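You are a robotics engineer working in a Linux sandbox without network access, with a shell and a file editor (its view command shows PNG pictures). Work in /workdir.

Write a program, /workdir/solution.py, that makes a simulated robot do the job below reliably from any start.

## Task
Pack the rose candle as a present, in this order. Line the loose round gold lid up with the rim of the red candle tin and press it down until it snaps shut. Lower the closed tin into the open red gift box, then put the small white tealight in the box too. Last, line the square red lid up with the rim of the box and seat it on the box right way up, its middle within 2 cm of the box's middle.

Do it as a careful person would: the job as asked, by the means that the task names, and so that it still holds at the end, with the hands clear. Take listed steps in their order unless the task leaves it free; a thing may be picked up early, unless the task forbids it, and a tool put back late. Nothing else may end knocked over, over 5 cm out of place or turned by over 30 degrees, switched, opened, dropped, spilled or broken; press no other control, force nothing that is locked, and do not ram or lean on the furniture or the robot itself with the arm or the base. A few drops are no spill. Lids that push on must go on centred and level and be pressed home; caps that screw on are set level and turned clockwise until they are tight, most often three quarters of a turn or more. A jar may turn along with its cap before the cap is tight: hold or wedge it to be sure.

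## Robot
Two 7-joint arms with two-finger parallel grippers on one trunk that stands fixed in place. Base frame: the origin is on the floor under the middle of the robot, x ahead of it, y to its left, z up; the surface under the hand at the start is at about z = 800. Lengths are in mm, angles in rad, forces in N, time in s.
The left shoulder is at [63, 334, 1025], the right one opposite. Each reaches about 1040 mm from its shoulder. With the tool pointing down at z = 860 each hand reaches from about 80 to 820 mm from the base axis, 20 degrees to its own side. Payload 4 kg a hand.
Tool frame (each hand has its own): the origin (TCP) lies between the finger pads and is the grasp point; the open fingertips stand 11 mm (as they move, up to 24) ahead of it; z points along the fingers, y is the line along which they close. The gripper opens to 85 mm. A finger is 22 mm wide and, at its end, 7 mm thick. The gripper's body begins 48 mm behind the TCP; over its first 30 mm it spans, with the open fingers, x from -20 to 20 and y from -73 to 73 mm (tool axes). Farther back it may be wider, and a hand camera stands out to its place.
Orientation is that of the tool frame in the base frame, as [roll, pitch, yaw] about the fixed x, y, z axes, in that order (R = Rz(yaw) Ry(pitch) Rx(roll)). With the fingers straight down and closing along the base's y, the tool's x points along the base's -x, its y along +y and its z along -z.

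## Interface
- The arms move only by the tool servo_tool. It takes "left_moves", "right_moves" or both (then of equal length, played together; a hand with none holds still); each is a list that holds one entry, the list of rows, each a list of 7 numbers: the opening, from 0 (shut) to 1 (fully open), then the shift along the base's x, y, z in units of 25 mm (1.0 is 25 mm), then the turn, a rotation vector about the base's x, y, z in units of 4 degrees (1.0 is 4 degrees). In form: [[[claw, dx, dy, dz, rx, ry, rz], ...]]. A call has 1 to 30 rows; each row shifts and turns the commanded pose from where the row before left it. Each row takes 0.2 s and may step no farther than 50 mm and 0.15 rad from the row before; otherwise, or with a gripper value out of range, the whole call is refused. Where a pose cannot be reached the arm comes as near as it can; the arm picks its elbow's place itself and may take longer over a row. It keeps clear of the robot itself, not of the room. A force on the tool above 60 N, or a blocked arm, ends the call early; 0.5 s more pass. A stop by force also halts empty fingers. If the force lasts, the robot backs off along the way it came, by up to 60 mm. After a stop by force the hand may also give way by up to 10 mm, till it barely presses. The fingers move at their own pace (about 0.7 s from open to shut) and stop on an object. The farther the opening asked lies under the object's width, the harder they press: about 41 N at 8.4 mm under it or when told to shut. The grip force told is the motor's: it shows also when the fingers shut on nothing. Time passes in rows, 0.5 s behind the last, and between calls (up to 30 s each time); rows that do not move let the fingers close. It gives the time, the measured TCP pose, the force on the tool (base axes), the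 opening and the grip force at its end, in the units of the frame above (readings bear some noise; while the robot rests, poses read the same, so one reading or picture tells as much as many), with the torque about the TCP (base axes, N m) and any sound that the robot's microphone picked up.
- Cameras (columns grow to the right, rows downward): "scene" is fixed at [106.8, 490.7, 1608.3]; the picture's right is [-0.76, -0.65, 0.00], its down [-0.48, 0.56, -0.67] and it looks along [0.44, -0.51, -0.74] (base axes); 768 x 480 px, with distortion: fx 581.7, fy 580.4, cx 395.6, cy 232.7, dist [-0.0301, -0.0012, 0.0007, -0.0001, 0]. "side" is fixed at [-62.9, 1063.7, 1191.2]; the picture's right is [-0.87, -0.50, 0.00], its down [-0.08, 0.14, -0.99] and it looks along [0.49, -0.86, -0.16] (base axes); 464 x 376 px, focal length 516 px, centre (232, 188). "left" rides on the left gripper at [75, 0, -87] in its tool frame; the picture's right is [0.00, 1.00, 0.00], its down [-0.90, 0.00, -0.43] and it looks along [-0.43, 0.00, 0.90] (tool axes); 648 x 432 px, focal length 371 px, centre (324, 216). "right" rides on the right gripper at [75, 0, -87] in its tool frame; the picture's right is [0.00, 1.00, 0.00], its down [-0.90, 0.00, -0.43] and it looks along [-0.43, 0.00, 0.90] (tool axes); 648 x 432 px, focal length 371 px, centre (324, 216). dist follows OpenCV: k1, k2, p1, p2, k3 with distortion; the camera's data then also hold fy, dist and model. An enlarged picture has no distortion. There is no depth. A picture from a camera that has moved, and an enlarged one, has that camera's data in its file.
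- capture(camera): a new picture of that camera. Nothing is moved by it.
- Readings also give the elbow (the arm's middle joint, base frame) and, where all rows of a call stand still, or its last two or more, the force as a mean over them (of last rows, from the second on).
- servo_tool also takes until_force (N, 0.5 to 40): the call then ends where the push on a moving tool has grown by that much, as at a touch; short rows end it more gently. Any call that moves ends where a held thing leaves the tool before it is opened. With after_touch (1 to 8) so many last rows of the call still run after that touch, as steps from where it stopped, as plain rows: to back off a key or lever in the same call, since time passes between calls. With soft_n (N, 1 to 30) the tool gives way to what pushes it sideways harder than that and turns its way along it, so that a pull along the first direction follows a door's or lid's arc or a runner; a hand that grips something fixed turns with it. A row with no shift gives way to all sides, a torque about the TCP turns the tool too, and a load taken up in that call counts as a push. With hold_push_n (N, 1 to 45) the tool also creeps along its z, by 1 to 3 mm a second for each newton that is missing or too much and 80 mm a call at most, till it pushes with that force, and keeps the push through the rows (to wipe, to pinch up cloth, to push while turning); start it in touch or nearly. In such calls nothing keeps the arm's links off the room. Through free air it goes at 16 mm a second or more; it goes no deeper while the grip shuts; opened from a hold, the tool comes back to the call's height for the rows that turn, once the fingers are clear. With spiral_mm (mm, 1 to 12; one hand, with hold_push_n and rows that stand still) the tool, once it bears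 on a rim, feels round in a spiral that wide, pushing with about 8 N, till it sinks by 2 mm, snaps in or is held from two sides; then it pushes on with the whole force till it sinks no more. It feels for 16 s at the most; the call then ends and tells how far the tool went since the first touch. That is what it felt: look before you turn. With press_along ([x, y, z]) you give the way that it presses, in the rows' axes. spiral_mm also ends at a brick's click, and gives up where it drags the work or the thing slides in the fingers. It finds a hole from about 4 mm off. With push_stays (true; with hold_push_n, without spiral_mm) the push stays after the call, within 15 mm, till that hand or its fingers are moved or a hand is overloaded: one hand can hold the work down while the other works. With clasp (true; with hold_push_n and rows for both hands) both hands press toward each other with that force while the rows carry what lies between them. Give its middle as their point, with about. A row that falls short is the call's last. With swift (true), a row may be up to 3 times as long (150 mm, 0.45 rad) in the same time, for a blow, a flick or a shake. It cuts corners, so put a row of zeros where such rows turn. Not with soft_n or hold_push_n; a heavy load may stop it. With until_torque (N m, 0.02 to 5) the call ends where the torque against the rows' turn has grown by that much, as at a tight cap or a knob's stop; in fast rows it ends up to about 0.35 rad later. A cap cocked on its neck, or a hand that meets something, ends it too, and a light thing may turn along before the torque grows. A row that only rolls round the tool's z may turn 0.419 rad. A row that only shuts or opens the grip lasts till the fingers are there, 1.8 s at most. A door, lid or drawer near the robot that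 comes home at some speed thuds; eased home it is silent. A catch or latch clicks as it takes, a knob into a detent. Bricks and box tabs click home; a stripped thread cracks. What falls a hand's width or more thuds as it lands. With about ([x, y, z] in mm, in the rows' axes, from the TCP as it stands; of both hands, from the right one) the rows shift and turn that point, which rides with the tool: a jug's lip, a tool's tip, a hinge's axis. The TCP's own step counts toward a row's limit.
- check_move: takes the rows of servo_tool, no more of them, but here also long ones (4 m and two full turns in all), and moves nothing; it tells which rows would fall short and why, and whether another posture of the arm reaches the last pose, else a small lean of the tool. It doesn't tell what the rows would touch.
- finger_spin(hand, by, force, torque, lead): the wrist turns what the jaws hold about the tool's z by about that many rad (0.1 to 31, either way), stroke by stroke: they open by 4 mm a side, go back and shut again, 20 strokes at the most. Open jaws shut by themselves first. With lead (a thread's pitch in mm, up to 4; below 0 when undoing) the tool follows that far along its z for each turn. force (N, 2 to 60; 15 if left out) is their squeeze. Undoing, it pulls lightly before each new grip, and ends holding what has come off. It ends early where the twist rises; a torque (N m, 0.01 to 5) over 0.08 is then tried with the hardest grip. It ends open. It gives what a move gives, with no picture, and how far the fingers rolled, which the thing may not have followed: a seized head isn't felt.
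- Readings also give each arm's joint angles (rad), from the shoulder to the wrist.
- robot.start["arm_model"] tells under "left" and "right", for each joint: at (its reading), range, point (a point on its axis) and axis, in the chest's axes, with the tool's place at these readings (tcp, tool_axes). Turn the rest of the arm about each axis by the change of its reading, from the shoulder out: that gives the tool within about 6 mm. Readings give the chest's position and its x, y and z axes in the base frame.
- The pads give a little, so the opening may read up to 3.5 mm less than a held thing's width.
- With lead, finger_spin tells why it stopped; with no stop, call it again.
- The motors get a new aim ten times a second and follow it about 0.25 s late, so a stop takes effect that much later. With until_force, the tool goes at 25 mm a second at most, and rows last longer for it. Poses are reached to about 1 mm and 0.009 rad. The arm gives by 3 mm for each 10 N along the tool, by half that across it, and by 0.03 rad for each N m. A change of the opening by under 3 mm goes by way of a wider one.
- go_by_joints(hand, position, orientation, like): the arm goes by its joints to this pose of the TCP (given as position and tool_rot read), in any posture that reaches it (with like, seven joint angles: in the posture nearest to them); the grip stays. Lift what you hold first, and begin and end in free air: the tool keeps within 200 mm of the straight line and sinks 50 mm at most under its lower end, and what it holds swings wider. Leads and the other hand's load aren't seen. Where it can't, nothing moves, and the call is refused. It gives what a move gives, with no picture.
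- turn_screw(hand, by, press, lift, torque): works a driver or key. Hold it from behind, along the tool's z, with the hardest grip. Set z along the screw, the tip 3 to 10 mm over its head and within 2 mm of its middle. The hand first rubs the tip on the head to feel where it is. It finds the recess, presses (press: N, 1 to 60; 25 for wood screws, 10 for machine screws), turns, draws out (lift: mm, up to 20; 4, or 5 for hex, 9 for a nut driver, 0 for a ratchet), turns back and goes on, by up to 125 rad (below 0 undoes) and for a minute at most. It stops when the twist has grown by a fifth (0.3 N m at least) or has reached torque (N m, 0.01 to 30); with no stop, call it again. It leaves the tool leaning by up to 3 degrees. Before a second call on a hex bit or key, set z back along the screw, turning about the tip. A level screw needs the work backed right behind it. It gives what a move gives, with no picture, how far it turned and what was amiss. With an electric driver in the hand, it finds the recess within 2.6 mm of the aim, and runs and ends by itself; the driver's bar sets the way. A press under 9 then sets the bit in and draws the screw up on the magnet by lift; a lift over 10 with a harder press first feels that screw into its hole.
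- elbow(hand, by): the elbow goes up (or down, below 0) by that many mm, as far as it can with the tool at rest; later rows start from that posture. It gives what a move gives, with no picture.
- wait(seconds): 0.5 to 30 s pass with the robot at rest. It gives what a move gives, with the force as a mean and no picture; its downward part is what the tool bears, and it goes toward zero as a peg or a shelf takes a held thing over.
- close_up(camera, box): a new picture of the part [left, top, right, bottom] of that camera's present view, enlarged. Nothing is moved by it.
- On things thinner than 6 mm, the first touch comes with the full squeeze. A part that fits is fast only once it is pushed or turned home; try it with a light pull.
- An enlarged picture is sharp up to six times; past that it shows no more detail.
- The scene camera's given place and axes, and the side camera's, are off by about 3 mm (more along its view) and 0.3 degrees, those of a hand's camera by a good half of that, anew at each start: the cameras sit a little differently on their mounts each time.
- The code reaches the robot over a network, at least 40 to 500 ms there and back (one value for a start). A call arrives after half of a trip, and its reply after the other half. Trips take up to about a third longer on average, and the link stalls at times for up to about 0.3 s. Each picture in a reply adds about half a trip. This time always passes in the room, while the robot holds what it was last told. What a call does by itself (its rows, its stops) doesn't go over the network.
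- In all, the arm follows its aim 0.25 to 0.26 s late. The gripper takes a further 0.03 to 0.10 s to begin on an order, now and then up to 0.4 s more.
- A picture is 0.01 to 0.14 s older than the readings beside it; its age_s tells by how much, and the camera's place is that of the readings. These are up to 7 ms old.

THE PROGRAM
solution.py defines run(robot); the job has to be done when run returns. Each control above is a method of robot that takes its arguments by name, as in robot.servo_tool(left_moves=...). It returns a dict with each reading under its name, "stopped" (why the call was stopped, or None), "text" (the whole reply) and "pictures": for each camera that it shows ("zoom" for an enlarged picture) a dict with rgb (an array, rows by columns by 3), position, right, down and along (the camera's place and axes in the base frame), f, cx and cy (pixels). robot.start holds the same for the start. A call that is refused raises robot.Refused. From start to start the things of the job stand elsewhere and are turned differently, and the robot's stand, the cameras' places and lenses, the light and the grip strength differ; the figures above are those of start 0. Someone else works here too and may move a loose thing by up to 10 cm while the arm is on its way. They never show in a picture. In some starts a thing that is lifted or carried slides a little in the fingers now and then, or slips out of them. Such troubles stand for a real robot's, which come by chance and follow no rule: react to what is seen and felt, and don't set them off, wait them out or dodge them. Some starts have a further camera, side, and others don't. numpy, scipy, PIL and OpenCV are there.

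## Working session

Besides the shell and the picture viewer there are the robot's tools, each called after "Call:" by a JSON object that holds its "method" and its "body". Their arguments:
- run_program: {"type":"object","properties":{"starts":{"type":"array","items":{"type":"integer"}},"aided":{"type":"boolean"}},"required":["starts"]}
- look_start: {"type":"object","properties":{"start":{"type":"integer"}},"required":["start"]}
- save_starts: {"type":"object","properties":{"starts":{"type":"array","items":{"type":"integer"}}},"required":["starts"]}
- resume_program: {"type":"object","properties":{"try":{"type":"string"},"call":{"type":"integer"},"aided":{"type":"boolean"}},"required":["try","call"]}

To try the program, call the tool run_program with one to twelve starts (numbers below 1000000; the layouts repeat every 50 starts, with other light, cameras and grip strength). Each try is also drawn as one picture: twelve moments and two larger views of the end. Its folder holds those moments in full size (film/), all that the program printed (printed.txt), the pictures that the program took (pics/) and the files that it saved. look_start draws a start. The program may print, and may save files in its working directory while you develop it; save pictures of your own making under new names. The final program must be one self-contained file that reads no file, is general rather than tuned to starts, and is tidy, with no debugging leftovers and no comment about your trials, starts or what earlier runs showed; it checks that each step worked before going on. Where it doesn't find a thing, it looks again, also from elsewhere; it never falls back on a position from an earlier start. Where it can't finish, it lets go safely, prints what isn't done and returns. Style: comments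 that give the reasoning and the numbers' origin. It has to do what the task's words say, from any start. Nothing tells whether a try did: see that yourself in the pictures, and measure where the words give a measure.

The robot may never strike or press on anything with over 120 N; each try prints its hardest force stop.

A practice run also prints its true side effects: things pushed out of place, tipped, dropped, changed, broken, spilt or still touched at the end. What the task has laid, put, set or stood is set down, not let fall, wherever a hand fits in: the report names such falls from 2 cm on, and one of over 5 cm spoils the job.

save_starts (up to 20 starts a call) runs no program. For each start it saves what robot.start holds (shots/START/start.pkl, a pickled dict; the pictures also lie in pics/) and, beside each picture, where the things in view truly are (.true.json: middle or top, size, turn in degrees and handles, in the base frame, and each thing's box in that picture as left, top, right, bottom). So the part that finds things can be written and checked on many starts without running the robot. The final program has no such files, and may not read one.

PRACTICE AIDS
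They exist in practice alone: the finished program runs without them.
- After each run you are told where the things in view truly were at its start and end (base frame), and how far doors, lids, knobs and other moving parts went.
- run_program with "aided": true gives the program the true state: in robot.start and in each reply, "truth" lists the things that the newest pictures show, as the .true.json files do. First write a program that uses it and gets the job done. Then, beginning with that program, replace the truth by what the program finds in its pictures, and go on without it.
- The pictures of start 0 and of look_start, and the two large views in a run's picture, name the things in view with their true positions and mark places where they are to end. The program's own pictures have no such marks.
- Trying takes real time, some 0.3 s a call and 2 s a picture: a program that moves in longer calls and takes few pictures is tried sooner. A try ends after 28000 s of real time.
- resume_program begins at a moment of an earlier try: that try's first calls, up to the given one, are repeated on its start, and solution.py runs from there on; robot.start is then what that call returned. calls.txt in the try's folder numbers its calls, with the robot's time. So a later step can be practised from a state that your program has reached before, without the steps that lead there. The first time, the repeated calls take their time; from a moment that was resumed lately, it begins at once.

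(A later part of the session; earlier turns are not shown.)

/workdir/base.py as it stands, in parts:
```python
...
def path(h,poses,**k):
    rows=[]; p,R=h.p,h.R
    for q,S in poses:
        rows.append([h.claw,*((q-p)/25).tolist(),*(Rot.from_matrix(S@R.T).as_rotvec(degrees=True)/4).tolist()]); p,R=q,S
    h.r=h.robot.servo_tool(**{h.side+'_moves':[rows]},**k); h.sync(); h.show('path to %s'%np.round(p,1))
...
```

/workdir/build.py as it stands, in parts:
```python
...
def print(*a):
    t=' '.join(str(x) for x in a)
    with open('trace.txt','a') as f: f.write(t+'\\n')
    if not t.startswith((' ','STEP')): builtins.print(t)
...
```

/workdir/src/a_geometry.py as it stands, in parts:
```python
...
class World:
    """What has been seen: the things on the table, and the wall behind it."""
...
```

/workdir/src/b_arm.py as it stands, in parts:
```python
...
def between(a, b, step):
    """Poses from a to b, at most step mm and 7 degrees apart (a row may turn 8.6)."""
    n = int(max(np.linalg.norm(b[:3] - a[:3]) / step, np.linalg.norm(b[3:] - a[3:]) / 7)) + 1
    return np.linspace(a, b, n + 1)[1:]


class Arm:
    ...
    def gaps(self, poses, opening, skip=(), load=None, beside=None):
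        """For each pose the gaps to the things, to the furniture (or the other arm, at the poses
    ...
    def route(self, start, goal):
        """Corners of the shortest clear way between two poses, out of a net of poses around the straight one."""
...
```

```bash
cd /workdir && cat src/c_view.py src/d_match.py src/d_eyes.py
```

```text
from b_arm import *  #DEV


# -------------------------------------------------------------------- seeing

@dataclass(frozen=True)
class Camera:
    place: np.ndarray
    axes: np.ndarray      # columns: right, down, along
    f: float
    centre: np.ndarray
    size: tuple           # columns, rows

    @staticmethod
    def of(picture):
        return Camera(np.array(picture["position"], float),
                      np.array([picture["right"], picture["down"], picture["along"]], float).T,
                      picture["f"], np.array([picture["cx"], picture["cy"]]) - 0.5, picture["rgb"].shape[1::-1])

    def moved(self, place, axes):
        return replace(self, place=place + axes @ self.place, axes=axes @ self.axes)

    def seen_from(self, place, axes):
        return self.moved(-place @ axes, axes.T)

    def project(self, points):
        local = (points - self.place) @ self.axes
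        return self.centre + self.f * local[..., :2] / np.maximum(local[..., 2:], 1e-3)

    def onto(self, pixels, height):
        """Where the rays of these pixels meet a level plane."""
        rays = np.insert((np.asarray(pixels, float) - self.centre) / self.f, 2, 1.0, axis=-1) @ self.axes.T
        return self.place + rays * (height - self.place[2]) / np.minimum(rays[..., 2:], -1e-3)


def sample(image, pixels):
    """The image at these pixels, interpolated; zero outside it."""
    flat = np.clip(pixels, -1e4, 1e4).astype(np.float32).reshape(-1, 1, 2)
    values = [cv2.remap(image, flat[i:i + 30000], None, cv2.INTER_LINEAR) for i in range(0, len(flat), 30000)]
    return np.concatenate(values).reshape(pixels.shape[:-1] + image.shape[2:])


def free_view(camera, opening, load=None):
    """1 where a camera, given in a hand's tool frame, looks past that hand and what it holds."""
    free = np.ones(camera.size[::-1], np.float32)
    solids = [np.array([(x, y, z) for z, x0, x1, y0, y1 in part for x in (x0, x1) for y in (y0, y1)])
              for part in hand_parts(opening)]
    for solid in solids + ([load.points()] if load else []):
        if ((solid - camera.place) @ camera.axes[:, 2]).min() > 5:
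            hull = cv2.convexHull(np.clip(camera.project(solid), -1e4, 1e4).astype(np.int32))
            cv2.fillConvexPoly(free, hull, 0.0)
    return cv2.erode(free, np.ones((13, 13)))     # 6 px is 2 mm at the fingers


def hidden(points, eye, things):
    """Which points lie behind one of the things, as seen from the eye."""
    behind = np.zeros(points.shape[:-1], bool)
    for thing in things:
        start = (points - thing.foot) @ thing.axes
        rays = unit(eye - points) @ thing.axes
        rays /= np.maximum(rays[..., 2:], 0.1)
        for shape in (thing.shape, BOW) if thing.kind == "box lid" else (thing.shape,):
            # Follow each ray through the heights that the thing takes up.
            heights = np.linspace(np.maximum(start[..., 2:], 0), shape.height, 8)
            side = side_distance(shape, start + rays * (heights - start[..., 2:]))
            within = (side_distance(shape, start) < 0) & (shape.wall > 0)
            behind |= np.where(within, side[-1] > -shape.wall - 2, side.min(0) < 2) & (start[..., 2] < shape.height - 2)
    return behind
from c_view import *  #DEV


# Each colour is a streak from lit to shaded in the plane of log(R/G) and log(G/B), counted from the
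# table's wood, which takes out the camera's cast. Measured on the things under this room's lamps.
COLOURS = {
    "wood": ((-0.25, -0.17), (0.22, 0.17)),
    "white": ((-0.55, -0.63), (0.10, -0.27)),
    "green": ((-0.47, -0.28), (-0.33, -0.03)),
    "gold": ((0.25, 0.45), (0.35, 1.00)),
    "yellow": ((-0.35, 0.30), (-0.05, 1.10)),
    "rose": ((0.45, -0.32), (1.20, 0.00)),
    "red": ((1.30, 0.00), (3.00, -0.30)),
}
WOOD = np.array([0.72, 0.80])


class Look:
    """One picture, ready to be matched against."""

    def __init__(self, rgb, camera, free, wood=WOOD):
        self.camera, self.free = camera, free
        self.rgb = cv2.GaussianBlur(rgb.astype(np.float32), (0, 0), 1.1)
        self.hue = -np.diff(np.log(self.rgb + 1), axis=2)
        self.wood = wood

    @cached_property
    def colours(self):
        """For each colour, how surely each pixel has it."""
        near = {}
        for name, (lit, shaded) in COLOURS.items():
            offset, streak = self.hue - self.wood - lit, np.subtract(shaded, lit)
            along = (offset @ streak / (streak @ streak)).clip(0, 1)
            near[name] = 1 / (((offset - along[..., None] * streak) ** 2).sum(2) + 0.06 ** 2) ** 2
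        total = sum(near.values()) + 1 / 0.45 ** 4      # farther than 0.45 from all is none of them
        colours = {name: (value / total).astype(np.float32) for name, value in near.items()}
        for name, other in ("rose", "red"), ("red", "rose"), ("gold", "yellow"), ("yellow", "gold"):      # in deep shade and in glare they meet
            colours[name] = ((near[name] + 0.7 * near[other]) / total).astype(np.float32)
        return colours

    def sees(self, points, others=()):
        seen = sample(self.free, self.camera.project(points))
        return seen * ~hidden(points, self.camera.place, others)

    def colour(self, name, points):
        return sample(self.colours[name], self.camera.project(points))

    def steps(self, segments, offsets, others=()):
        """How sharp a step in colour runs beside each segment, at these offsets in mm: 0 to 1.

        Also gives which segments are in view, and for each the shift in space that is such a mm.
        """
        points = np.linspace(segments[:, 0], segments[:, 1], 9, axis=1)[:, 1::2]
        sight = points.mean(1) - self.camera.place
        across = unit(np.cross(segments[:, 1] - segments[:, 0], sight))
        pixels = self.camera.project(points[:, :, None] + offsets[:, None] * across[:, None, None])
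        pixel = unit(pixels[:, :, -1:] - pixels[:, :, :1])
        # The sign is kept along a segment, so that the wood's grain cancels out.
        before, after = (sample(self.rgb, pixels + k * pixel).mean(1) for k in (-1, 1))
        level = (sample(self.rgb, pixels - 3 * pixel) + sample(self.rgb, pixels + 3 * pixel)).mean(1) / 2
        step = (after - before) / (level + 8)
        size = np.sqrt((step ** 2).mean(2) + 6 * step.var(2))      # a change of hue is seldom a shadow
        size /= size + 0.2
        size = (size - np.percentile(size, 35, axis=1, keepdims=True)).clip(0)      # less grain and noise
        return size * sample(self.free, pixels).min(1), self.sees(points, others).min(1) > 0.5, across


def facets(ring, eye):
    """The outward normals of a ring's segments, and which of them face the eye or eyes."""
    sides = np.roll(ring, -1, 0) - ring
    normals = unit(np.cross(sides, np.cross(sides[0], sides[len(ring) // 4])))
    return normals, ((eye[..., None, :] - ring) * normals).sum(-1) > 0


def edges(thing, eye):
    """The edges of a thing that show from the eye, as segments."""
    def segments(ring):
        return np.stack([ring, np.roll(ring, -1, 0)], 1)

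    rings = thing.shape.rings
    found = [segments(thing.outline(rings[-1][1], rings[-1][0]))]
    for (half, low), (_, high) in zip(rings, rings[1:]):
        under, over = thing.outline(low, half), thing.outline(high, half)
        facing = facets(under, eye)[1]
        posts = np.linspace(under, over, int((high - low) / (0.25 * half)) + 2)[:, facing != np.roll(facing, 1)]
        found += [segments(under)[facing], np.stack([posts[:-1], posts[1:]], 2).reshape(-1, 2, 3)]
    if thing.kind == "box lid":
        for x, y in itertools.product((-RIBBON, RIBBON), (-60, -45, 30, 45)):
            found.append(thing.top + np.array([[[x, y, 0], [x, y + 15, 0]]]) @ thing.axes.T)
    return np.concatenate(found)


def best_shift(steps, offsets, slopes, spread):
    """The change of pose that lays most segments on steps, by drawing ever closer round the best draws.

    slopes tells how far each segment moves for each coordinate, spread how far off each may be.
    """
    random = np.random.default_rng(0)
    mean, scatter = np.zeros(len(spread)), np.eye(len(spread))
    for _ in range(10):
        draws = mean + random.standard_normal((600, len(spread))) @ scatter
        columns = ((draws * spread) @ slopes.T - offsets[0]) / (offsets[1] - offsets[0])
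        rows = np.broadcast_to(np.arange(len(steps)), columns.shape)
        worth = sample(steps, np.stack([columns, rows], 2)).sum(1) - 0.15 * (draws ** 2).sum(1)
        best = draws[np.argsort(-worth)[:30]]
        mean, scatter = best.mean(0), 1.3 * np.linalg.qr(best - best.mean(0), mode="r") / np.sqrt(len(best))
    return mean * spread


def fit(looks, thing, spread, others=()):
    """Lay a thing's edges on those in the pictures. spread: how far x, y, z (mm) and its turns about
    them (degrees) may be off. Gives the thing and how sharp its edges are there."""
    offsets = np.linspace(-15, 15, 101)
    for _ in range(2):
        steps, slopes = [], []
        for look in looks:
            segments = edges(thing, look.camera.place)
            found, seen, across = look.steps(segments, offsets, others)
            steps.append(found[seen])
            slopes.append(np.c_[across, np.radians(np.cross(segments.mean(1) - thing.foot, across))][seen])
        steps, slopes = np.concatenate(steps), np.concatenate(slopes)
        if len(steps) < 8:
            return thing, 0.0
        change = best_shift(steps, offsets, slopes, np.array(spread, float))
        thing = Thing(thing.kind, thing.foot + change[:3], thing.yaw + change[5], tuple(thing.tilt + change[3:5]))
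    return thing, sum(np.interp(at, offsets, row) for at, row in zip(slopes @ change, steps)) / (len(steps) + 4)


def likeness(looks, thing, shifts=np.zeros((1, 3)), others=()):
    """How well the colours in the pictures suit a thing, for each of these shifts of it: up to 1.

    Its top and side must have their colours, and what lies just outside its outline must not. Also
    gives how much of it is seen, as a number of whole views.
    """
    shape = thing.shape
    (half, _), (_, high) = shape.rings[:2]
    top = np.vstack([thing.outline(shape.height, shape.half * share, n) for share, n in ((0.4, 8), (0.8, 16))])
    ribbon = np.zeros((0, 3))
    if thing.kind == "box lid":
        top = thing.top + np.array([*itertools.product((-58, -42, -24, 24, 42, 58), (-56, -28, 28, 56), [0])]) @ thing.axes.T
        ribbon = thing.top + np.array([-64, -55, -46, 46, 55, 64])[:, None] * thing.axes[:, 1]
    rim, waist = thing.outline(shape.height, n=16), thing.outline(high / 2, half, 16)
    worth, weight = np.zeros((2, 4, len(shifts)))
    for look in looks:
        normals, facing = facets(rim, look.camera.place - shifts)
        outside = (rim + np.roll(rim, -1, 0)) / 2 + 6 * normals
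        squarely = (unit(look.camera.place - shifts[:, None] - waist) * normals).sum(2).clip(0)
        tests = [(0, shape.top, top, 1), (1, shape.side, (waist + np.roll(waist, -1, 0)) / 2, 6 * squarely),
                 (2, "yellow", ribbon, 2), (3, shape.top, outside, ~facing),
                 (3, shape.side or shape.top, outside + thing.foot - thing.top, facing)]
        for part, colour, points, counts in tests:
            if colour and len(points):
                points = points + shifts[:, None]
                seen = look.sees(points, others) * counts
                worth[part] += (seen * look.colour(colour, points)).sum(1)
                weight[part] += seen.sum(1)
    overall = (worth[:3].sum(0) + 1) / (weight[:3].sum(0) + 4)
    worst = ((worth[:3] + 5 * overall) / (weight[:3] + 5)).min(0)      # a part that is hardly seen tells little
    spill = (worth[3] + 1) / (weight[3] + 3)
    return np.sqrt(overall * worst) * (1 - 0.8 * spill), weight[:2].sum(0) / 24
from d_match import *  #DEV
keep=lambda *a:0  #DEV


JUDGE = []  #DEV
NUDGE = 130.0      # how far from its last place a thing is sought at once: it may be moved by 100 mm


def finger_edges():
    """Edges of the open fingers in the tool frame: the pad's outline and the bright strip beside it."""
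    a, tip, end, x = 42.3, 10.0, -25.0, 9.65      # as they show in the pictures, on average
    lines = [((-x, a, end + 3), (-x, a, tip - 3)), ((3 - x, a, tip), (x - 3, a, tip))]
    lines += [((x, a + y, end + 3), (x, a + y, tip - 3)) for y in (3.0, 8.3)]
    lines += [((x, a + 3.7, z), (x, a + 7.6, z)) for z in (end, tip)]
    points = np.array([np.linspace(p, q, 4) * (1, side, 1) for p, q in lines for side in (-1, 1)])
    return np.stack([points[:, :-1], points[:, 1:]], 2).reshape(-1, 2, 3)


def resting_places(kind, low, high, step, world):
    """A grid of places between two corners where a thing could lie, each at the height where it would rest.

    Only what has been carried may have come to lie in or on another thing.
    """
    feet = np.mgrid[low[0]:high[0]:step, low[1]:high[1]:step, TABLE:TABLE + 1].reshape(3, -1).T
    shape, possible = SHAPES[kind], np.ones(len(feet), bool)
    for other in world.things.values():
        if kind in ("box", other.kind):
            continue
        side = side_distance(other.shape, (feet - other.foot) @ turn(UP, other.yaw))
        over = side < shape.half - 8
        height = np.where(over, other.top[2], TABLE)
        if other.kind == "box" and kind == "box lid":
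            height[side < -50] -= LID_DEPTH[kind]
        elif other.kind == "box":
            height[side < 5 - shape.half] = other.foot[2] + BOX_FLOOR
        feet[:, 2] = np.maximum(feet[:, 2], height)
        # A gold lid on a closed tin could not be told from that tin's own.
        if kind not in world.carried or (kind, other.shape.top) == ("gold lid", "gold"):
            possible &= ~over
    return feet[possible]


def judge(looks, thing, others):
    """Fit a thing that is about in its place. Gives it and its merit, from colours and edges."""
    loose = thing.foot[2] > TABLE + BOX_FLOOR + 2      # on another thing it may lie at any height and slant
    thing, sharp = fit(looks, thing, (3, 3, 4 * loose, 4 * loose, 4 * loose, 3 * thing.shape.square), others)
    if thing.kind == "box lid":      # only the ribbon tells one side from the next
        thing = max(thing, replace(thing, yaw=thing.yaw + 90), key=lambda t: likeness(looks, t, others=others)[0][0])
    suits, seen = likeness(looks, thing, others=others)
    JUDGE[:] = suits[0], sharp, seen[0]  #DEV
    return thing, np.sqrt(suits[0] * min(1, seen[0] + 0.2)) * np.clip((sharp - 0.1) / 0.3, 0, 1.3)


def search(looks, kind, low, high, world, others):
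    """The likeliest places of a thing between two corners of the table, fitted and with their merit."""
    shape = SHAPES[kind]
    step = 2.5 + shape.half / 7

    def scores(feet, yaws, blockers):
        results = [likeness(looks, Thing(kind, np.zeros(3), yaw), feet, blockers) for yaw in yaws]
        return np.array([suits * np.sqrt(np.minimum(1, seen)) for suits, seen in results])

    feet = resting_places(kind, low, high, step, world)
    if not len(feet):
        return []
    yaws = np.arange(0, 180 if kind == "box lid" else 90, 15) if shape.square else [0]
    coarse = scores(feet, yaws, [thing for thing in others if thing.foot[2] > TABLE + 60])
    found = []
    for _ in range(6):
        turned, at = np.unravel_index(coarse.argmax(), coarse.shape)
        coarse[:, np.linalg.norm(feet - feet[at], axis=1) < 0.5 * shape.half] = 0
        near = feet[at] + np.mgrid[-3:4, -3:4, 0:1].reshape(3, -1).T * step / 3
        near_yaws = yaws[turned] + np.arange(-9, 10, 3) if shape.square else [0]
        fine = scores(near, near_yaws, others)
        turned, at = np.unravel_index(fine.argmax(), fine.shape)
        if fine.max() > 0.15:
            found.append(judge(looks, Thing(kind, near[at], near_yaws[turned]), others))
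    return found


def find_wall(looks):
    """The x at which the table's wood ends for good and the pale wall begins, or None."""
    grid = np.mgrid[500:1200:2, -500:700:10, TABLE:TABLE + 1].transpose(1, 2, 3, 0)[:, :, 0]
    worth = 0
    for look in looks:
        wood, white = (look.colour(name, grid) * look.sees(grid) for name in ("wood", "white"))
        beyond = np.cumsum(wood[::-1] > 0.7, 0)[::-1]
        worth = worth + (wood[:-20] * (white[8:-12] + white[20:]) / 2 * np.exp(-beyond[4:-16] / 3)).sum(1)
    print('  wall', grid[worth.argmax(), 0, 0] + 8, worth.max().round(1))  #DEV
    # The wall's shadow takes the last 8 mm of the wood.
    return grid[worth.argmax(), 0, 0] + 8 if worth.max() > 5 else None


class Eyes:
    """Keeps the world up to date from the hands' cameras."""

    def __init__(self, robot, world, arms):
        self.robot, self.world, self.arms = robot, world, arms
        self.mount, self.wood = {}, {}
        self.doubted = set()      # kinds that were not found where they were last seen
        pictures = robot.start["pictures"]
        for arm in arms:
            self.calibrate(arm, pictures[arm.side])
        # Until it is seen, the wall is taken to be so near that its shelf just clears the hands.
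        nearest = max(arm.frame[0][0] for arm in arms) + 300
        world.wall = find_wall([self.look(arm, pictures[arm.side]) for arm in arms]) or nearest

    def calibrate(self, arm, picture):
        """Learn a camera's true place from the open fingers, and its colour cast from the wood."""
        camera = Camera.of(picture).seen_from(*arm.frame)
        look = Look(picture["rgb"], camera, np.ones(camera.size[::-1], np.float32))
        offsets, error = np.linspace(-7, 7, 113), np.zeros(3)
        for _ in range(2):
            steps, _, across = look.steps(finger_edges() + error, offsets)
            error += best_shift(steps, offsets, across, np.full(3, 2.0))
        self.mount[arm.side] = replace(camera, place=camera.place - error)
        wood = (look.colours["wood"] > 0.8) & (abs(look.rgb[..., 0] - 150) < 25)      # in middling light
        self.wood[arm.side] = np.median(look.hue[wood], 0) if wood.mean() > 0.01 else WOOD
        print('  calib', arm.side, error.round(1), self.wood[arm.side].round(2), wood.mean().round(2))  #DEV

    def look(self, arm, picture=None):
        picture = picture or self.robot.capture(camera=arm.side)["pictures"][arm.side]
        camera = self.mount[arm.side].moved(*arm.frame)
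        free = np.prod([free_view(camera.seen_from(*a.frame), a.opening) for a in self.arms], 0)
        keep(self, arm, picture)  #DEV
        return Look(picture["rgb"], camera, free, self.wood[arm.side])

    def others(self, kind):
        things = [*self.world.things.values(), *(arm.held for arm in self.arms if arm.load)]
        return [thing for thing in things if thing.kind != kind]

    def locate(self, looks, kind, reach=np.inf):
        """Find a thing within this reach of where it was last seen, or anywhere on the table."""
        world, others = self.world, self.others(kind)
        old = world.things.get(kind)
        low, high = np.array([world.wall - DEPTH, -550]), np.array([world.wall, 750])
        found = [(None, 0.0)]
        if old:
            low, high = np.maximum(low, old.foot[:2] - reach), np.minimum(high, old.foot[:2] + reach)
            found.append(judge(looks, old, others))
        J = list(JUDGE)  #DEV
        if found[-1][1] < 0.8:
            found += search(looks, kind, low, high, world, others)
        thing, merit = max(found, key=lambda f: f[1])
        # Straight edges and plain red match by chance more easily than round ones.
        sure = merit > (0.56 if SHAPES[kind].square else 0.38)
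        print('  locate', kind, thing and (thing.foot.round(1), round(thing.yaw, 1), np.round(thing.tilt)), 'merit %.2f' % merit, 'old', old and ('%.2f' % found[1][1], np.round(J, 2)), 'moved', old and thing and np.linalg.norm(thing.foot - old.foot).round(1), '' if sure else 'NOT SURE')  #DEV
        if sure:
            world.move(thing)
            self.doubted.discard(kind)
        return sure

    def contradicted(self, looks, kind):
        """Whether the place where a thing was last seen is in plain view and does not look like it."""
        suits, seen = likeness(looks, self.world[kind], others=self.others(kind))
        return seen[0] > 0.6 and suits[0] < 0.2

    def find(self, kind, *arms):
        """Look with these hands at a thing, at what they hold and at its neighbours. Gives the thing or None."""
        looks = [self.look(arm) for arm in arms]
        for arm in arms:
            if arm.load:
                self.follow_load(looks, arm)
        if not self.locate(looks, kind, NUDGE):
            self.doubted.add(kind)
            return None
        for other in list(self.world.things):
            if other != kind and self.contradicted(looks, other):
                self.locate(looks, other, NUDGE)
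        return self.world[kind]

    def follow_load(self, looks, arm):
        """See how a load sits in the hand now: it may have slid or swung between the pads."""
        kind = arm.load.kind
        thing, sharp = fit(looks, arm.held, (3, 3, 3, 2.5, 2.5, 3 * arm.held.shape.square), self.others(kind))
        suits = likeness(looks, thing, others=self.others(kind))[0][0]
        place, axes = arm.frame
        up = thing.axes[:, 2] @ axes
        lean = np.degrees(np.arctan2(-up[0], -up[2]))
        print('  in hand', kind, 'foot change', ((thing.foot - place) @ axes - arm.load.foot).round(1), 'lean %.1f twist %.1f' % (lean - arm.load.lean, wrap(arm.pose[3] - thing.yaw - arm.load.twist)), 'tilt', np.round(thing.tilt, 1), 'sharp %.2f suits %.2f' % (sharp, suits))  #DEV
        if sharp < 0.2 or suits < 0.2:
            raise Setback(f"the {kind} does not sit in the hand as it was taken")
        arm.load = replace(arm.load, foot=(thing.foot - place) @ axes, twist=arm.pose[3] - thing.yaw,
                           lean=lean if abs(lean - arm.load.lean) > 2.5 else arm.load.lean)

    def take_stock(self, looks):
        """Find all things in these pictures. Gives the kinds that are missing."""
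        world = self.world
        if "gold lid" in world.carried and not world.snapped:      # the lid may lie on the tin, or not
            parts = {kind: world.things.pop(kind) for kind in ("tin", "gold lid") if kind in world.things}
            if not self.locate(looks, "closed tin"):
                world.things.pop("closed tin", None)
                world.things.update(parts)
        closed = world.snapped or "closed tin" in world.things
        kinds = [kind for kind in SHAPES if kind not in (("tin", "gold lid") if closed else ("closed tin",))]
        # What was put into the box need not show from afar.
        sought = [kind for kind in kinds if kind in self.doubted or kind not in world.packed]
        for _ in range(2):      # one that lies on another hides it until it is found itself
            sought = [kind for kind in sought if not self.locate(looks, kind)]
        for kind in sought:
            if kind in world.things and (kind in self.doubted or self.contradicted(looks, kind)):
                del world.things[kind]
        return [kind for kind in kinds if kind not in world.things]
```

```bash
cd /workdir && cat src/e_job.py src/dev_tail.py build.py
```

```text
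from d_eyes import *  #DEV


# ------------------------------------------------------------------- the job

@dataclass(frozen=True)
class Grasp:
    width: float          # of the part that is gripped
    tips: float           # height of the fingertips' lowest corner over the thing's foot
    middle: float         # height at which the pads' middle line crosses the thing's axis
    play: float           # how much wider the fingers come down
    aside: float = 0.0    # how far it sits toward the lower corner of pads that lean


GRASPS = {
    "gold lid": Grasp(70.0, 0.6, 7.0, 15.0, 4.0),    # thin: as deep as the table lets the fingers
    "closed tin": Grasp(70.0, 33.0, 43.5, 15.0),     # by its lid, which keeps the hand high in the box
    "tealight": Grasp(38.0, 2.5, 10.0, 18.0),
    "box lid": Grasp(18.0, 32.5, 41.0, 22.0),        # across the knot of the bow
}
BOW_TWIST = 8.0           # the bow stands this many degrees off the lid's sides
LEANS = (10, 17, 24, 0, -10, -17, -24)
ATTEMPTS = 10


def grasp_load(kind, lean):
    """How a thing will sit in the hand if it is taken at this lean."""
    grasp = GRASPS[kind]
    sin, cos = abs(np.sin(np.radians(lean))), np.cos(np.radians(lean))
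    aside = grasp.aside * np.sign(lean)
    from_tips = (grasp.middle - grasp.tips - (11 - abs(aside)) * sin) / cos       # a finger is 22 mm wide
    load = Load(kind, np.zeros(3), lean, BOW_TWIST, grasp.width)
    return replace(load, foot=(aside, 0, fingertip(grasp.width) - from_tips) - load.axes[:, 2] * grasp.middle)


def headings(arm, first, step):
    """first + k * step, over all the headings that this arm's wrist can take."""
    every = first % step + step * np.arange(-480 // step, 480 // step)
    return every[abs(every * SIGN[arm.side] - 180) < 235]


def stayed(planned, thing, within=8.0):
    """Whether a thing is still about where a plan had it."""
    return np.linalg.norm(thing.foot - planned.foot) < within and (
        not thing.shape.square or abs(wrap(thing.yaw - planned.yaw, 90 if thing.kind == "box" else 180)) < within)


class Job:
    def __init__(self, robot):
        self.robot = robot
        self.world = World()
        self.arms = [Arm(robot, side, self.world) for side in SIGN]
        self.arms[0].other, self.arms[1].other = self.arms[::-1]
        self.eyes = Eyes(robot, self.world, self.arms)
        self.looks = []           # of the last survey
        self.grip_in_use = None   # (kind, side, pose)
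        self.failed_grips = []

    # ---- where to stand and look

    def nearest(self, arm, poses, cost, what):
        """The pose of least cost, with a little added for turning the wrist."""
        cost = cost + abs(poses[:, 3] - arm.pose[3]) / 1500
        if not np.isfinite(cost).any():
            raise NoRoom(f"the {arm.side} hand has no room to {what}")
        return poses[np.argmin(cost)]

    def park(self, arm):
        """Take a hand back in front of its own shoulder, clear of the table."""
        poses = np.array([[290, 520 * SIGN[arm.side], 1120, h, 0] for h in headings(arm, 0, 15)], float)
        if np.linalg.norm(arm.pose[:3] - poses[0, :3]) > 20:
            arm.travel(self.nearest(arm, poses, arm.risk(poses, arm.opening), "rest"))
            arm.unwind()

    def view(self, arm, thing, attitudes, offsets, beside=None):
        """The best pose to look at a thing from, with its top at one of these places in the tool frame."""
        poses = np.array([[*(thing.top - attitude([0, 0, 0, *a]) @ offset), *a]
                          for a, offset in itertools.product(attitudes, offsets)])
        beside = arm.other.pose[None] if beside is None else beside
        cost = arm.risk(poses, arm.opening, lifts=(-10, 0), load=arm.load, beside=beside)
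        mount = self.eyes.mount[arm.side]
        free = free_view(mount, arm.opening, arm.load)
        rim = thing.outline(thing.shape.height, thing.shape.half + 5, 24)
        others = [t for t in self.world.things.values() if t.kind != thing.kind]
        for i in np.flatnonzero(np.isfinite(cost)):
            camera = mount.moved(poses[i, :3], attitude(poses[i]))
            seen = sample(free, camera.project(rim)) * ~hidden(rim, camera.place, others)
            cost[i] += 2 * (1 - seen.mean()) + np.linalg.norm(poses[i, :3] - thing.top) / 250
        return self.nearest(arm, poses, cost, f"look at the {thing.kind}")

    def watch(self, arm, thing, beside=None):
        """Bring an empty hand to where it sees a thing from 300 mm or more, at any heading."""
        attitudes = itertools.product(headings(arm, 0, 20), (15, 30, 45, -15, -30))
        offsets = [(75 - 0.27 * d, y, d - 87) for d in (300, 380, 460, 560) for y in (-0.3 * d, 0, 0.3 * d)]
        arm.travel(self.view(arm, thing, attitudes, offsets, beside))

    def see(self, kind, *arms):
        """Find a thing from where these hands are."""
        thing = self.eyes.find(kind, *arms)
        if not thing:
            raise Setback(f"the {kind} is not where it was")
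        return thing

    def look_from_above(self, arm, kind, pose):
        """Bring the hand over a thing, turned as in this pose, and find it; failing that, from higher up."""
        near = itertools.product((-20, 0, 20, 40, 60), (0, -45, 45, -90, 90), (60, 85, 110, 140, 180))
        arm.travel(self.view(arm, self.world[kind], [pose[3:]], near))
        if self.eyes.find(kind, arm):
            return self.world[kind]
        far = itertools.product((-80, -30, 20, 70), (0, -80, 80), (210, 260, 310))
        arm.travel(self.view(arm, self.world[kind], [pose[3:]], far))
        return self.see(kind, arm)

    def survey(self):
        """Look over the whole table, each hand from two places, then into what was hidden from there."""
        world, self.looks = self.world, []
        for arm, places in zip(self.arms, ((370, 130), (-80, -260))):
            for y in places:
                # From here the table's whole depth shows above the fingers.
                poses = np.array([[max(world.wall - 410, 340), y, 1200, h, 15] for h in headings(arm, 0, 10)])
                cost = arm.risk(poses, 85) + abs(wrap(poses[:, 3])) / 60
                arm.travel(self.nearest(arm, poses, cost, "look over the table"))
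                self.looks.append(self.eyes.look(arm))
                world.wall = find_wall(self.looks) or world.wall
            self.park(arm)
        for _ in range(4):
            missing = self.eyes.take_stock(self.looks)
            if not missing or not world.things:
                return
            spot = self.least_seen()
            arm = self.arms[0] if spot.foot[1] > 0 else self.arms[1]
            print('LOOK AGAIN', missing, spot.foot)  #DEV
            self.watch(arm, spot)
            self.looks.append(self.eyes.look(arm))
            self.park(arm)
        self.eyes.take_stock(self.looks)

    def table_grid(self, margin, beyond=0):
        """Places on the table this far from its front and back, along the stretch where the things are."""
        ys = [thing.foot[1] for thing in self.world.things.values()]
        return np.mgrid[self.world.wall - DEPTH + margin:self.world.wall - margin:20,
                        min(ys) - beyond:max(ys) + beyond + 1:20, TABLE:TABLE + 1].reshape(3, -1).T

    def least_seen(self):
        """The place where a tealight, the smallest thing, would have been seen worst."""
        things, feet = list(self.world.things.values()), self.table_grid(20, 80)
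        feet = feet[np.min([thing.distance(feet + UP * 10) for thing in things], 0) > 19]
        tops = feet[:, None] + Thing("tealight", np.zeros(3)).outline(17, n=8)
        seen = sum(look.sees(tops, things).mean(1) ** 2 for look in self.looks)
        return Thing("tealight", feet[seen.argmin()])

    # ---- where to take a thing and where to put it

    def picks(self, arm, load):
        """Poses in which the thing can be taken, and how tight each is."""
        thing = self.world[load.kind]
        turns = headings(arm, thing.yaw + BOW_TWIST, 180) if thing.shape.square else headings(arm, 0, 10)
        poses = np.array([load.pose_at(thing.foot, h) for h in turns])
        return poses, np.maximum(arm.risk(poses, load.width + GRASPS[load.kind].play, (0, 25, 70), skip=[load.kind]),
                                 arm.risk(poses, load.width, skip=[load.kind]))

    def places(self, arm, load):
        """Poses in which a load ends where the job wants it, and how tight each is."""
        if load.kind == "gold lid":
            poses = [load.pose_at(self.world["tin"].top - UP * LID_DEPTH["gold lid"], h) for h in headings(arm, 0, 10)]
            lifts, opening = (0, 25, 60), 85
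        elif load.kind == "closed tin":
            # The fingers' links only fit in along a diagonal of the box. They are widest 48 mm up the
            # hand, so the tin goes off the middle by as much as centres them.
            box = self.world["box"]
            off = 48 * np.sin(np.radians(load.lean)) + np.array([0, -2.5, 2.5])
            poses = [load.pose_at(box.foot + UP * BOX_FLOOR + ahead(h) * d, h)
                     for h in headings(arm, box.yaw + 45, 90) for d in off]
            lifts, opening = (0, 15, 40, 110), load.width + 5
        elif load.kind == "tealight":
            # No hand gets down to the floor beside the tin, so the tealight is set on the tin's flat lid.
            poses = [load.pose_at(self.world["closed tin"].top, h) for h in headings(arm, self.world["box"].yaw, 15)]
            lifts, opening = (0, 25, 60), load.width + 12
        else:
            box = self.world["box"]
            seat = box.top - UP * LID_DEPTH["box lid"]
            poses = [load.pose_at(seat, h) for h in headings(arm, box.yaw + load.twist, 90)]
            lifts, opening = (0, 50), 40
        poses = np.array(poses)
        return poses, arm.risk(poses, opening, lifts, skip=["tin", "closed tin", load.kind])

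    def spots(self, arm, load):
        """Poses that stand a load on bare wood, best near at hand and in reach of both arms."""
        things = [t for t in self.world.things.values() if t.kind != load.kind]
        size = SHAPES[load.kind].half * (1.42 if SHAPES[load.kind].square else 1)
        feet = self.table_grid(size + 20)
        room = np.min([side_distance(t.shape, (feet - t.foot) @ t.axes) for t in things], 0) - size
        rings = feet[:, None] + Thing("tin", np.zeros(3)).outline(0, size + 15, 16)
        strange = sum(look.sees(rings) * (look.colour("wood", rings) < 0.1) for look in self.looks).mean(1)
        here = arm.frame[0] if arm.load else self.world[load.kind].foot
        cost = (np.exp(-room.clip(0) / 20) + 0.6 * strange + np.linalg.norm(feet - here, axis=1) / 1000
                + np.hypot(feet[:, 0] - 450, feet[:, 1]) / 600)
        best, turns = [i for i in np.argsort(cost) if room[i] > 10][:12:2], headings(arm, 0, 20)
        poses = np.array([load.pose_at(feet[i], h) for i in best for h in turns]).reshape(-1, 5)
        risk = arm.risk(poses, load.width + GRASPS[load.kind].play, (0, 40), skip=[load.kind])
        return poses, risk + np.repeat(cost[best], len(turns))

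    def plan(self, kind, targets):
        """The hand, the lean and the heading that leave most room both in taking and in putting."""
        best = (np.inf,)
        for arm, lean in itertools.product(self.arms, LEANS):
            load = grasp_load(kind, lean)
            picks, pick_risk = self.picks(arm, load)
            if not np.isfinite(pick_risk).any():
                continue
            for _, _, pose in (grip for grip in self.failed_grips if grip[:2] == (kind, arm.side)):
                pick_risk += 0.15 * np.exp(-abs(picks[:, 3] - pose[3]) / 40)      # try another way next time
            places, place_risk = targets(arm, load)
            if not len(places):
                continue
            cost = (pick_risk[:, None] + place_risk + abs(picks[:, 3:4] - places[:, 3]) / 900
                    + abs(picks[:, 3:4] - arm.pose[3]) / 3000 + (lean / 55) ** 2
                    + max(0, -SIGN[arm.side] * picks[0, 1]) / 400)
            i, j = np.unravel_index(np.argmin(cost), cost.shape)
            if cost[i, j] < best[0]:
                best = cost[i, j], arm, load, picks[i], places[j]
        if len(best) == 1:
            raise NoRoom(f"neither hand has room to move the {kind}")
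        print('  plan', kind, best[1].side, round(best[0], 2), best[3].round(), best[4].round())  #DEV
        return best[1:]

    # ---- taking and letting go

    def approach(self, kind, targets):
        """Bring the open fingers just over a thing; plan anew whenever it turns out to lie elsewhere.

        Gives the hand, the load as it will be, the pose to grip in and the pose planned to put it in.
        """
        grasp = GRASPS[kind]
        for _ in range(5):
            arm, load, pick, place = self.plan(kind, targets)
            self.grip_in_use = kind, arm.side, pick
            planned = self.world[kind]

            def pose_for(thing):
                return load.pose_at(thing.foot, pick[3] + wrap(thing.yaw - planned.yaw, 180) * thing.shape.square)

            self.park(arm.other)
            arm.grip(85)
            if not stayed(planned, self.look_from_above(arm, kind, pick)):
                continue
            arm.grip(load.width + grasp.play)
            tallest = BOW.height if kind == "box lid" else planned.shape.height
            arm.travel(raised(pose_for(self.world[kind]), tallest - grasp.tips + 14))
            if self.eyes.find(kind, arm) and stayed(planned, self.world[kind]):
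                return arm, load, pose_for(self.world[kind]), place
            arm.shift(UP * 30)
        raise Setback(f"the {kind} does not stay in one place")

    def take(self, kind, targets):
        """Pick a thing up. Gives the hand and the pose planned to put it in."""
        arm, load, pick, place = self.approach(kind, targets)
        thing = self.world[kind]
        arm.aim_over(pick)
        if arm.sink_to(pick[2], force=4.0) and arm.frame[0][2] > pick[2] + 2:
            raise Setback(f"the fingers met something on the way down to the {kind}")
        arm.trim()
        arm.grip(0)
        width = arm.opening
        if abs(width - load.width) > 4:
            arm.grip(load.width + GRASPS[kind].play)
            raise Setback(f"the fingers shut to {width:.0f} mm, which is not the {kind}'s width")
        # The fingers have centred it between them; along them it sits where it was seen.
        tcp, axes = arm.frame
        arm.load = replace(load, foot=(thing.foot - tcp) @ axes * (1, 0, 1), width=width)
        del self.world.things[kind]
        self.world.carried.add(kind)
        arm.shift(UP * 25)
        return arm, place

    def let_go(self, arm, play, rise, floor=None):
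        """Open by this much, rise, and note the thing as standing there, on this height if it is known."""
        thing = replace(arm.held, tilt=(0.0, 0.0))
        self.world.move(replace(thing, foot=np.array([*thing.foot[:2], floor or thing.foot[2]])))
        width, arm.load = arm.load.width, None
        arm.grip(width + play)
        arm.shift(UP * rise, step=15.0)

    def aim_at(self, arm, target, place, watcher=None):
        """Carry the load to its target and look at both; gives the pose that puts it in place."""
        for _ in range(5):
            planned, lean = self.world[target], arm.load.lean
            if watcher:
                arm.travel(raised(place, LID_DEPTH["box lid"] + 22))
                thing = self.see(target, watcher, arm)
            else:
                thing = self.look_from_above(arm, target, place)
            poses, risk = self.places(arm, arm.load)
            place = self.nearest(arm, poses, risk + abs(poses[:, 3] - arm.pose[3]) / 300, f"put the {arm.load.kind}")
            if stayed(planned, thing, 15) and abs(place[3] - arm.pose[3]) < 25 and arm.load.lean == lean:
                return place
        raise Setback(f"the {target} does not stay in one place")

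    def hook_on(self, arm, place, toward, reach, tilt, offset):
        """Put a held lid on its rim, to end at the pose place.

        Both lids fit closer than the hand can aim. So the lid comes down tilted with its low side
        beyond the rim, is drawn back till that side bears on the rim and has centred it, and is
        levelled about that side. toward points to the low side, which is reach from the lid's middle.
        """
        kind, depth = arm.load.kind, LID_DEPTH[arm.load.kind]
        level = attitude(place)
        rim = place[:3] + level @ arm.load.foot + UP * depth
        hinge = np.cross(UP, toward)
        drop = reach * np.sin(np.radians(tilt))
        low_side = arm.load.foot + reach * toward @ level       # in the tool frame

        def frames(start, end, n):
            """From one (low side's place, tilt) to another."""
            tilts = [turn(hinge, t) @ level for t in np.linspace(start[1], end[1], n + 1)[1:]]
            return [(p - axes @ low_side, axes) for p, axes in zip(np.linspace(start[0], end[0], n + 1)[1:], tilts)]

        arm.travel(raised(place, depth + 18))
        above = rim + toward * (reach + offset) + UP * 4
        arm.play(frames((rim + toward * reach + UP * 18, 0), (above, tilt), 4))
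        arm.trim()
        met = arm.touch(4 + drop + 3, force=1.5)
        low = arm.frame[0] + arm.frame[1] @ low_side
        print('  hook: met', met, 'low side under rim', round(rim[2] - low[2], 1), 'of', round(drop, 1))  #DEV
        if not met or rim[2] - low[2] < 0.3 * drop:
            raise Setback(f"the {kind} did not meet the rim where it should")
        low += UP * 0.8
        drawn = low - toward * (offset + 3)
        arm.play(frames((low, tilt), (low, tilt), 1) + frames((low, tilt), (drawn, tilt), 5))
        arm.play(frames((drawn, tilt), (drawn - toward * 2.5, 0), 6), until_force=6.0)
        arm.play([(arm.aim[0], level)])
        arm.touch(arm.held.foot[2] - (rim[2] - depth) + 5, force=4.0)
        sunk = rim[2] - arm.held.foot[2]
        print('  hook: sunk', round(sunk, 1), 'moved', (arm.held.foot - rim).round(1))  #DEV
        if abs(sunk - depth) > 4.5:
            raise Setback(f"the {kind} went {sunk:.0f} mm over the rim instead of {depth:.0f}")

    def set_down(self, arm, place, clear):
        """Lower the load from clear above its place till it stands."""
        arm.travel(raised(place, clear))
        met = arm.sink_to(place[2] - 8)
        short = arm.frame[0][2] - place[2]
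        print('  set down: met', met, 'short', round(short, 1))  #DEV
        if not met or short > 5:
            arm.shift(UP * (clear - short))
            raise Setback(f"the {arm.load.kind} did not come to stand where it should")

    def set_aside(self, arm):
        """Stand what a hand holds on a free part of the table."""
        kind = arm.load.kind
        place = self.nearest(arm, *self.spots(arm, arm.load), f"put the {kind} down")
        arm.travel(raised(place, 25))
        arm.sink_to(place[2] - 15)
        self.let_go(arm, GRASPS[kind].play, 45, TABLE)

    def fetch(self, kind):
        """Pick a thing up, ready to take it to its place.

        One that lies aslant, or that no single grip brings to its place, is first stood on a free
        part of the table.
        """
        if np.hypot(*self.world[kind].tilt) < 4:
            with suppress(NoRoom):
                return self.take(kind, self.places)
        self.set_aside(self.take(kind, self.spots)[0])
        return self.take(kind, self.places)

    # ---- the steps

    def close_tin(self):
        world = self.world
        if "closed tin" in world.things:      # the lid lies on it already
            arm = self.approach("closed tin", self.picks)[0]
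        else:
            arm, place = self.fetch("gold lid")
            place = self.aim_at(arm, "tin", place)
            self.hook_on(arm, place, -ahead(place[3]) * (1 if place[4] >= 0 else -1), 35.0, 9.0, 5.5)
            self.let_go(arm, 15, 40, TABLE)
            del world.things["tin"]
            world.move(replace(world.things.pop("gold lid"), kind="closed tin"))
            self.see("closed tin", arm)
        world.snapped = self.press_lid(arm)
        if not world.snapped:
            tin = world.things.pop("closed tin")
            world.move(replace(tin, kind="tin"))
            world.move(Thing("gold lid", tin.top - UP * 7))
            self.set_aside(self.take("gold lid", self.spots)[0])
            raise Setback("the gold lid lay askew or did not snap, and was taken off again")

    def press_lid(self, arm):
        """Press on the middle of the gold lid with shut fingers. Returns whether it snapped."""
        top, pose = self.world["closed tin"].top, arm.pose
        corner = np.array([11 * np.sign(round(pose[4] / 5)), 0, fingertip(0)])      # the lowest of the tips
        over = np.array([*(top + UP * 15 - attitude(pose) @ corner), *pose[3:]])
        arm.shift(UP * max(over[2] - pose[2], 0))
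        arm.grip(0)
        arm.travel(over)
        arm.heard = ""
        for force in (40, 45):
            arm.trim()
            met = arm.touch(35)
            proud = (arm.frame[0] + arm.frame[1] @ corner - top)[2]
            print('  press: proud', round(proud, 1))  #DEV
            # A lid that lies level on the rim stands 1 to 2 mm proud; one that is askew, 4 mm or more.
            if not met or abs(proud) > 3.5:
                break
            arm.press(force)
            if "snap" in arm.heard:
                return True
        arm.shift(UP * 25)
        return False

    def pack(self, kind, clear, play, rise, floor=None):
        """Set a thing down in the box from this height, open by play, rise, and see that it is there."""
        try:
            arm, place = self.fetch(kind)
        except NoRoom:
            if not self.in_box(kind):      # where it has fallen in, it may lie out of the hand's reach
                raise
        else:
            self.set_down(arm, self.aim_at(arm, "box", place), clear)
            self.let_go(arm, play, rise, floor)
            self.see(kind, arm)
            self.eyes.find("box", arm)
            if not self.in_box(kind):
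                raise Setback(f"the {kind} has come to stand beside the box")
        self.world.packed.add(kind)

    def in_box(self, kind):
        return self.world["box"].covers(self.world[kind].foot, -10)

    def put_tin_in_box(self):
        self.pack("closed tin", 110, 6, 75, TABLE + BOX_FLOOR)

    def put_tealight_in_box(self):
        self.pack("tealight", 61, 12, 70)

    def put_lid_on_box(self):
        """The lid hides the box from the hand that holds it, so the other hand watches from the side."""
        arm, place = self.fetch("box lid")
        watcher = arm.other
        self.watch(watcher, self.world["box"], np.array([arm.pose, place, raised(place, 50)]))
        place = self.aim_at(arm, "box", place, watcher)
        corners = [ahead(place[3] - arm.load.twist + 45 + 90 * k) for k in range(4)]
        self.hook_on(arm, place, min(corners, key=lambda d: d[0]), 98.0, 6.0, 7.0)
        self.let_go(arm, 22, 50)
        lid, box = self.see("box lid", watcher, arm), self.see("box", watcher, arm)
        off = lid.foot - (box.top - UP * LID_DEPTH["box lid"])
        print('SEATED', off.round(1), np.round(lid.tilt, 1), round(wrap(lid.yaw - box.yaw, 90), 1))  #DEV
        if np.hypot(*off[:2]) > 12 or abs(off[2]) > 8 or np.hypot(*lid.tilt) > 6:
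            raise Setback("the box lid is not seated")

    def free_hands(self):
        """Lift clear, put down what is held, and draw both hands back, open."""
        for arm in sorted(self.arms, key=lambda a: a.pose[2]):
            if arm.pose[2] < TABLE + 165:
                arm.shift(UP * min(45, TABLE + 165 - arm.pose[2]))
            if arm.load:
                self.park(arm.other)
                self.set_aside(arm)
        for arm in sorted(self.arms, key=lambda a: -a.pose[2]):
            self.park(arm)
            arm.grip(85)

    def run(self):
        steps = [self.close_tin, self.put_tin_in_box, self.put_tealight_in_box, self.put_lid_on_box]
        for _ in range(ATTEMPTS):
            try:
                self.free_hands()
                if not steps:
                    break
                self.survey()
                while steps:
                    print("STEP", steps[0].__name__)  #DEV
                    self.grip_in_use = None
                    steps[0]()
                    steps.pop(0)
            except (Setback, self.robot.Refused) as setback:
                print(f"Setback: {setback}.")
                self.failed_grips += [self.grip_in_use] if self.grip_in_use else []
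        else:
            with suppress(Setback, self.robot.Refused):
                self.free_hands()
        print("Not done: " + ", ".join(step.__name__.replace("_", " ") for step in steps) if steps else "The present is packed.")


def run(robot):
    Job(robot).run()
import pickle
COUNT=[0]
def keep(eyes,arm,picture):
    rec=dict(side=arm.side,picture=picture,arms={a.side:dict(frame=a.frame,opening=a.opening,load=a.load and dict(vars(a.load)),pose=a.pose) for a in eyes.arms},
             things={k:(t.foot,t.yaw,t.tilt) for k,t in eyes.world.things.items()},wall=eyes.world.wall,carried=set(eyes.world.carried),mount={k:dict(vars(v)) for k,v in eyes.mount.items()},wood=eyes.wood)
    pickle.dump(rec,open(f'view_{COUNT[0]:02d}.pkl','wb')); print('  view',COUNT[0],arm.side); COUNT[0]+=1
"""build.py [final]: joins src/ into solution.py"""
import sys,re
final='final' in sys.argv
TRACE='''
import builtins
SHORT=[]
def print(*a):
    t=' '.join(str(x) for x in a)
    with open('trace.txt','a') as f: f.write(t+'\\n')
    if not t.startswith((' ','STEP')): builtins.print(t)
def trace(arm, options):
    r=arm.reply; s=arm.side
    extra={k:v for k,v in r.items() if k not in('stopped','text','time','truth','pictures') and not k.startswith(('left_','right_','chest','left joints','right joints','stopped'))}
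    print('    %s t%.0f %s err%s F%s op%.1f q %s %s %s %s'%(s[0],r['time'],arm.pose.round(1),(arm.frame[0]-arm.aim[0]).round(1),r[s+'_force'],arm.opening,np.round(r[s+'_joint angles'],1),options or '',(r['stopped'] or '').replace('the force on the tool changed by as much as was asked; the commanded pose now lies on the row\\'s line, as far along as the tool got','TOUCH'),extra or ''))
'''
out=''
for f in ['a_geometry','b_arm','c_view','d_match','d_eyes','e_job']:
    for line in open(f'src/{f}.py'):
        if line.startswith('from ') and '#DEV' in line: continue
        if final and '#DEV' in line: continue
        out+=line
if not final: out+='\nnp.set_printoptions(suppress=True,linewidth=200)\n'+TRACE+open('src/dev_tail.py').read()
open('solution.py','w').write(out)
```

```bash
cd /workdir && cat t_route.py | head -40; cat > t_r2.py <<'E'
import sys; sys.path.insert(0,'src')
from b_arm import *
np.set_printoptions(suppress=True,linewidth=200,precision=1)
class A(Arm):
    def __init__(s,side,w,p): s.side=side; s.world=w; s._p=np.array(p,float); s.load=None
    pose=property(lambda s:s._p); opening=85.0
w=World(); w.wall=798
l=A('left',w,[391,369,1200,350,15]); r=A('right',w,[290,-520,1120,-75,0]); l.other=r
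goal=np.array([388,130,1200,0,15.])
st=dict(opening=85,beside=r.pose[None])
print(l.gaps(np.array([l.pose,goal]),**st))
for back in (0,50,110):
  for lean in (15,0):
    a=l.pose-[back,0,0,0,15-lean]; b=goal-[back,0,0,0,15-lean]
    P=between(a,b,15); g=l.gaps(P,**st); print(back,lean,g.min(0),P[g[:,2].argmin()],P[g[:,1].argmin()])
try: print(l.route(l.pose,goal))
except Setback as e: print(e)
E
python3 t_r2.py
```

```text
import fake,sys
from fake import *
orig=S.Arm.route
def route(self,start,goal):
    try: return orig(self,start,goal)
    except Setback:
        st=dict(opening=self.opening,load=self.load,beside=self.other.pose[None])
        print(self.side,'start',start.round(),'goal',goal.round(),self.gaps(np.array([start,goal]),**st).round().tolist(),'other',self.other.pose.round(),'wall',self.world.wall,self.load and self.load.kind)
        P=between(start,goal,40); G=self.gaps(P,**st); print(G.round().T)
        raise
S.Arm.route=route
for i in eval(sys.argv[1]): print(one(i)); print({k:(t.foot[:2].round().tolist(),round(t.yaw)) for k,t in layout(i)[0].items()},layout(i)[1])
[[100.  137.8  29.1]
 [100.  143.5  52. ]]
0 15 [100.   33.4  -7.3] [ 389.4  242.5 1200.   164.7   15. ] [ 389.5  251.8 1200.   178.4   15. ]
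0 0 [100.   70.6  21.9] [ 388.  130. 1200.    0.    0.] [ 389.8  270.6 1200.   205.9    0. ]
50 15 [100.   83.4  -3.3] [ 339.4  237.8 1200.   157.8   15. ] [ 339.5  251.8 1200.   178.4   15. ]
50 0 [100.  119.4  24.1] [ 338.  130. 1200.    0.    0.] [ 339.8  270.6 1200.   205.9    0. ]
110 15 [100.  125.4  -1.5] [ 279.4  237.8 1200.   157.8   15. ] [ 279.5  251.8 1200.   178.4   15. ]
110 0 [100.  158.7  21.3] [ 280.5  326.8 1200.   288.2    0. ] [ 280.9  364.3 1200.   343.1    0. ]
no clear way was found for the left hand
```

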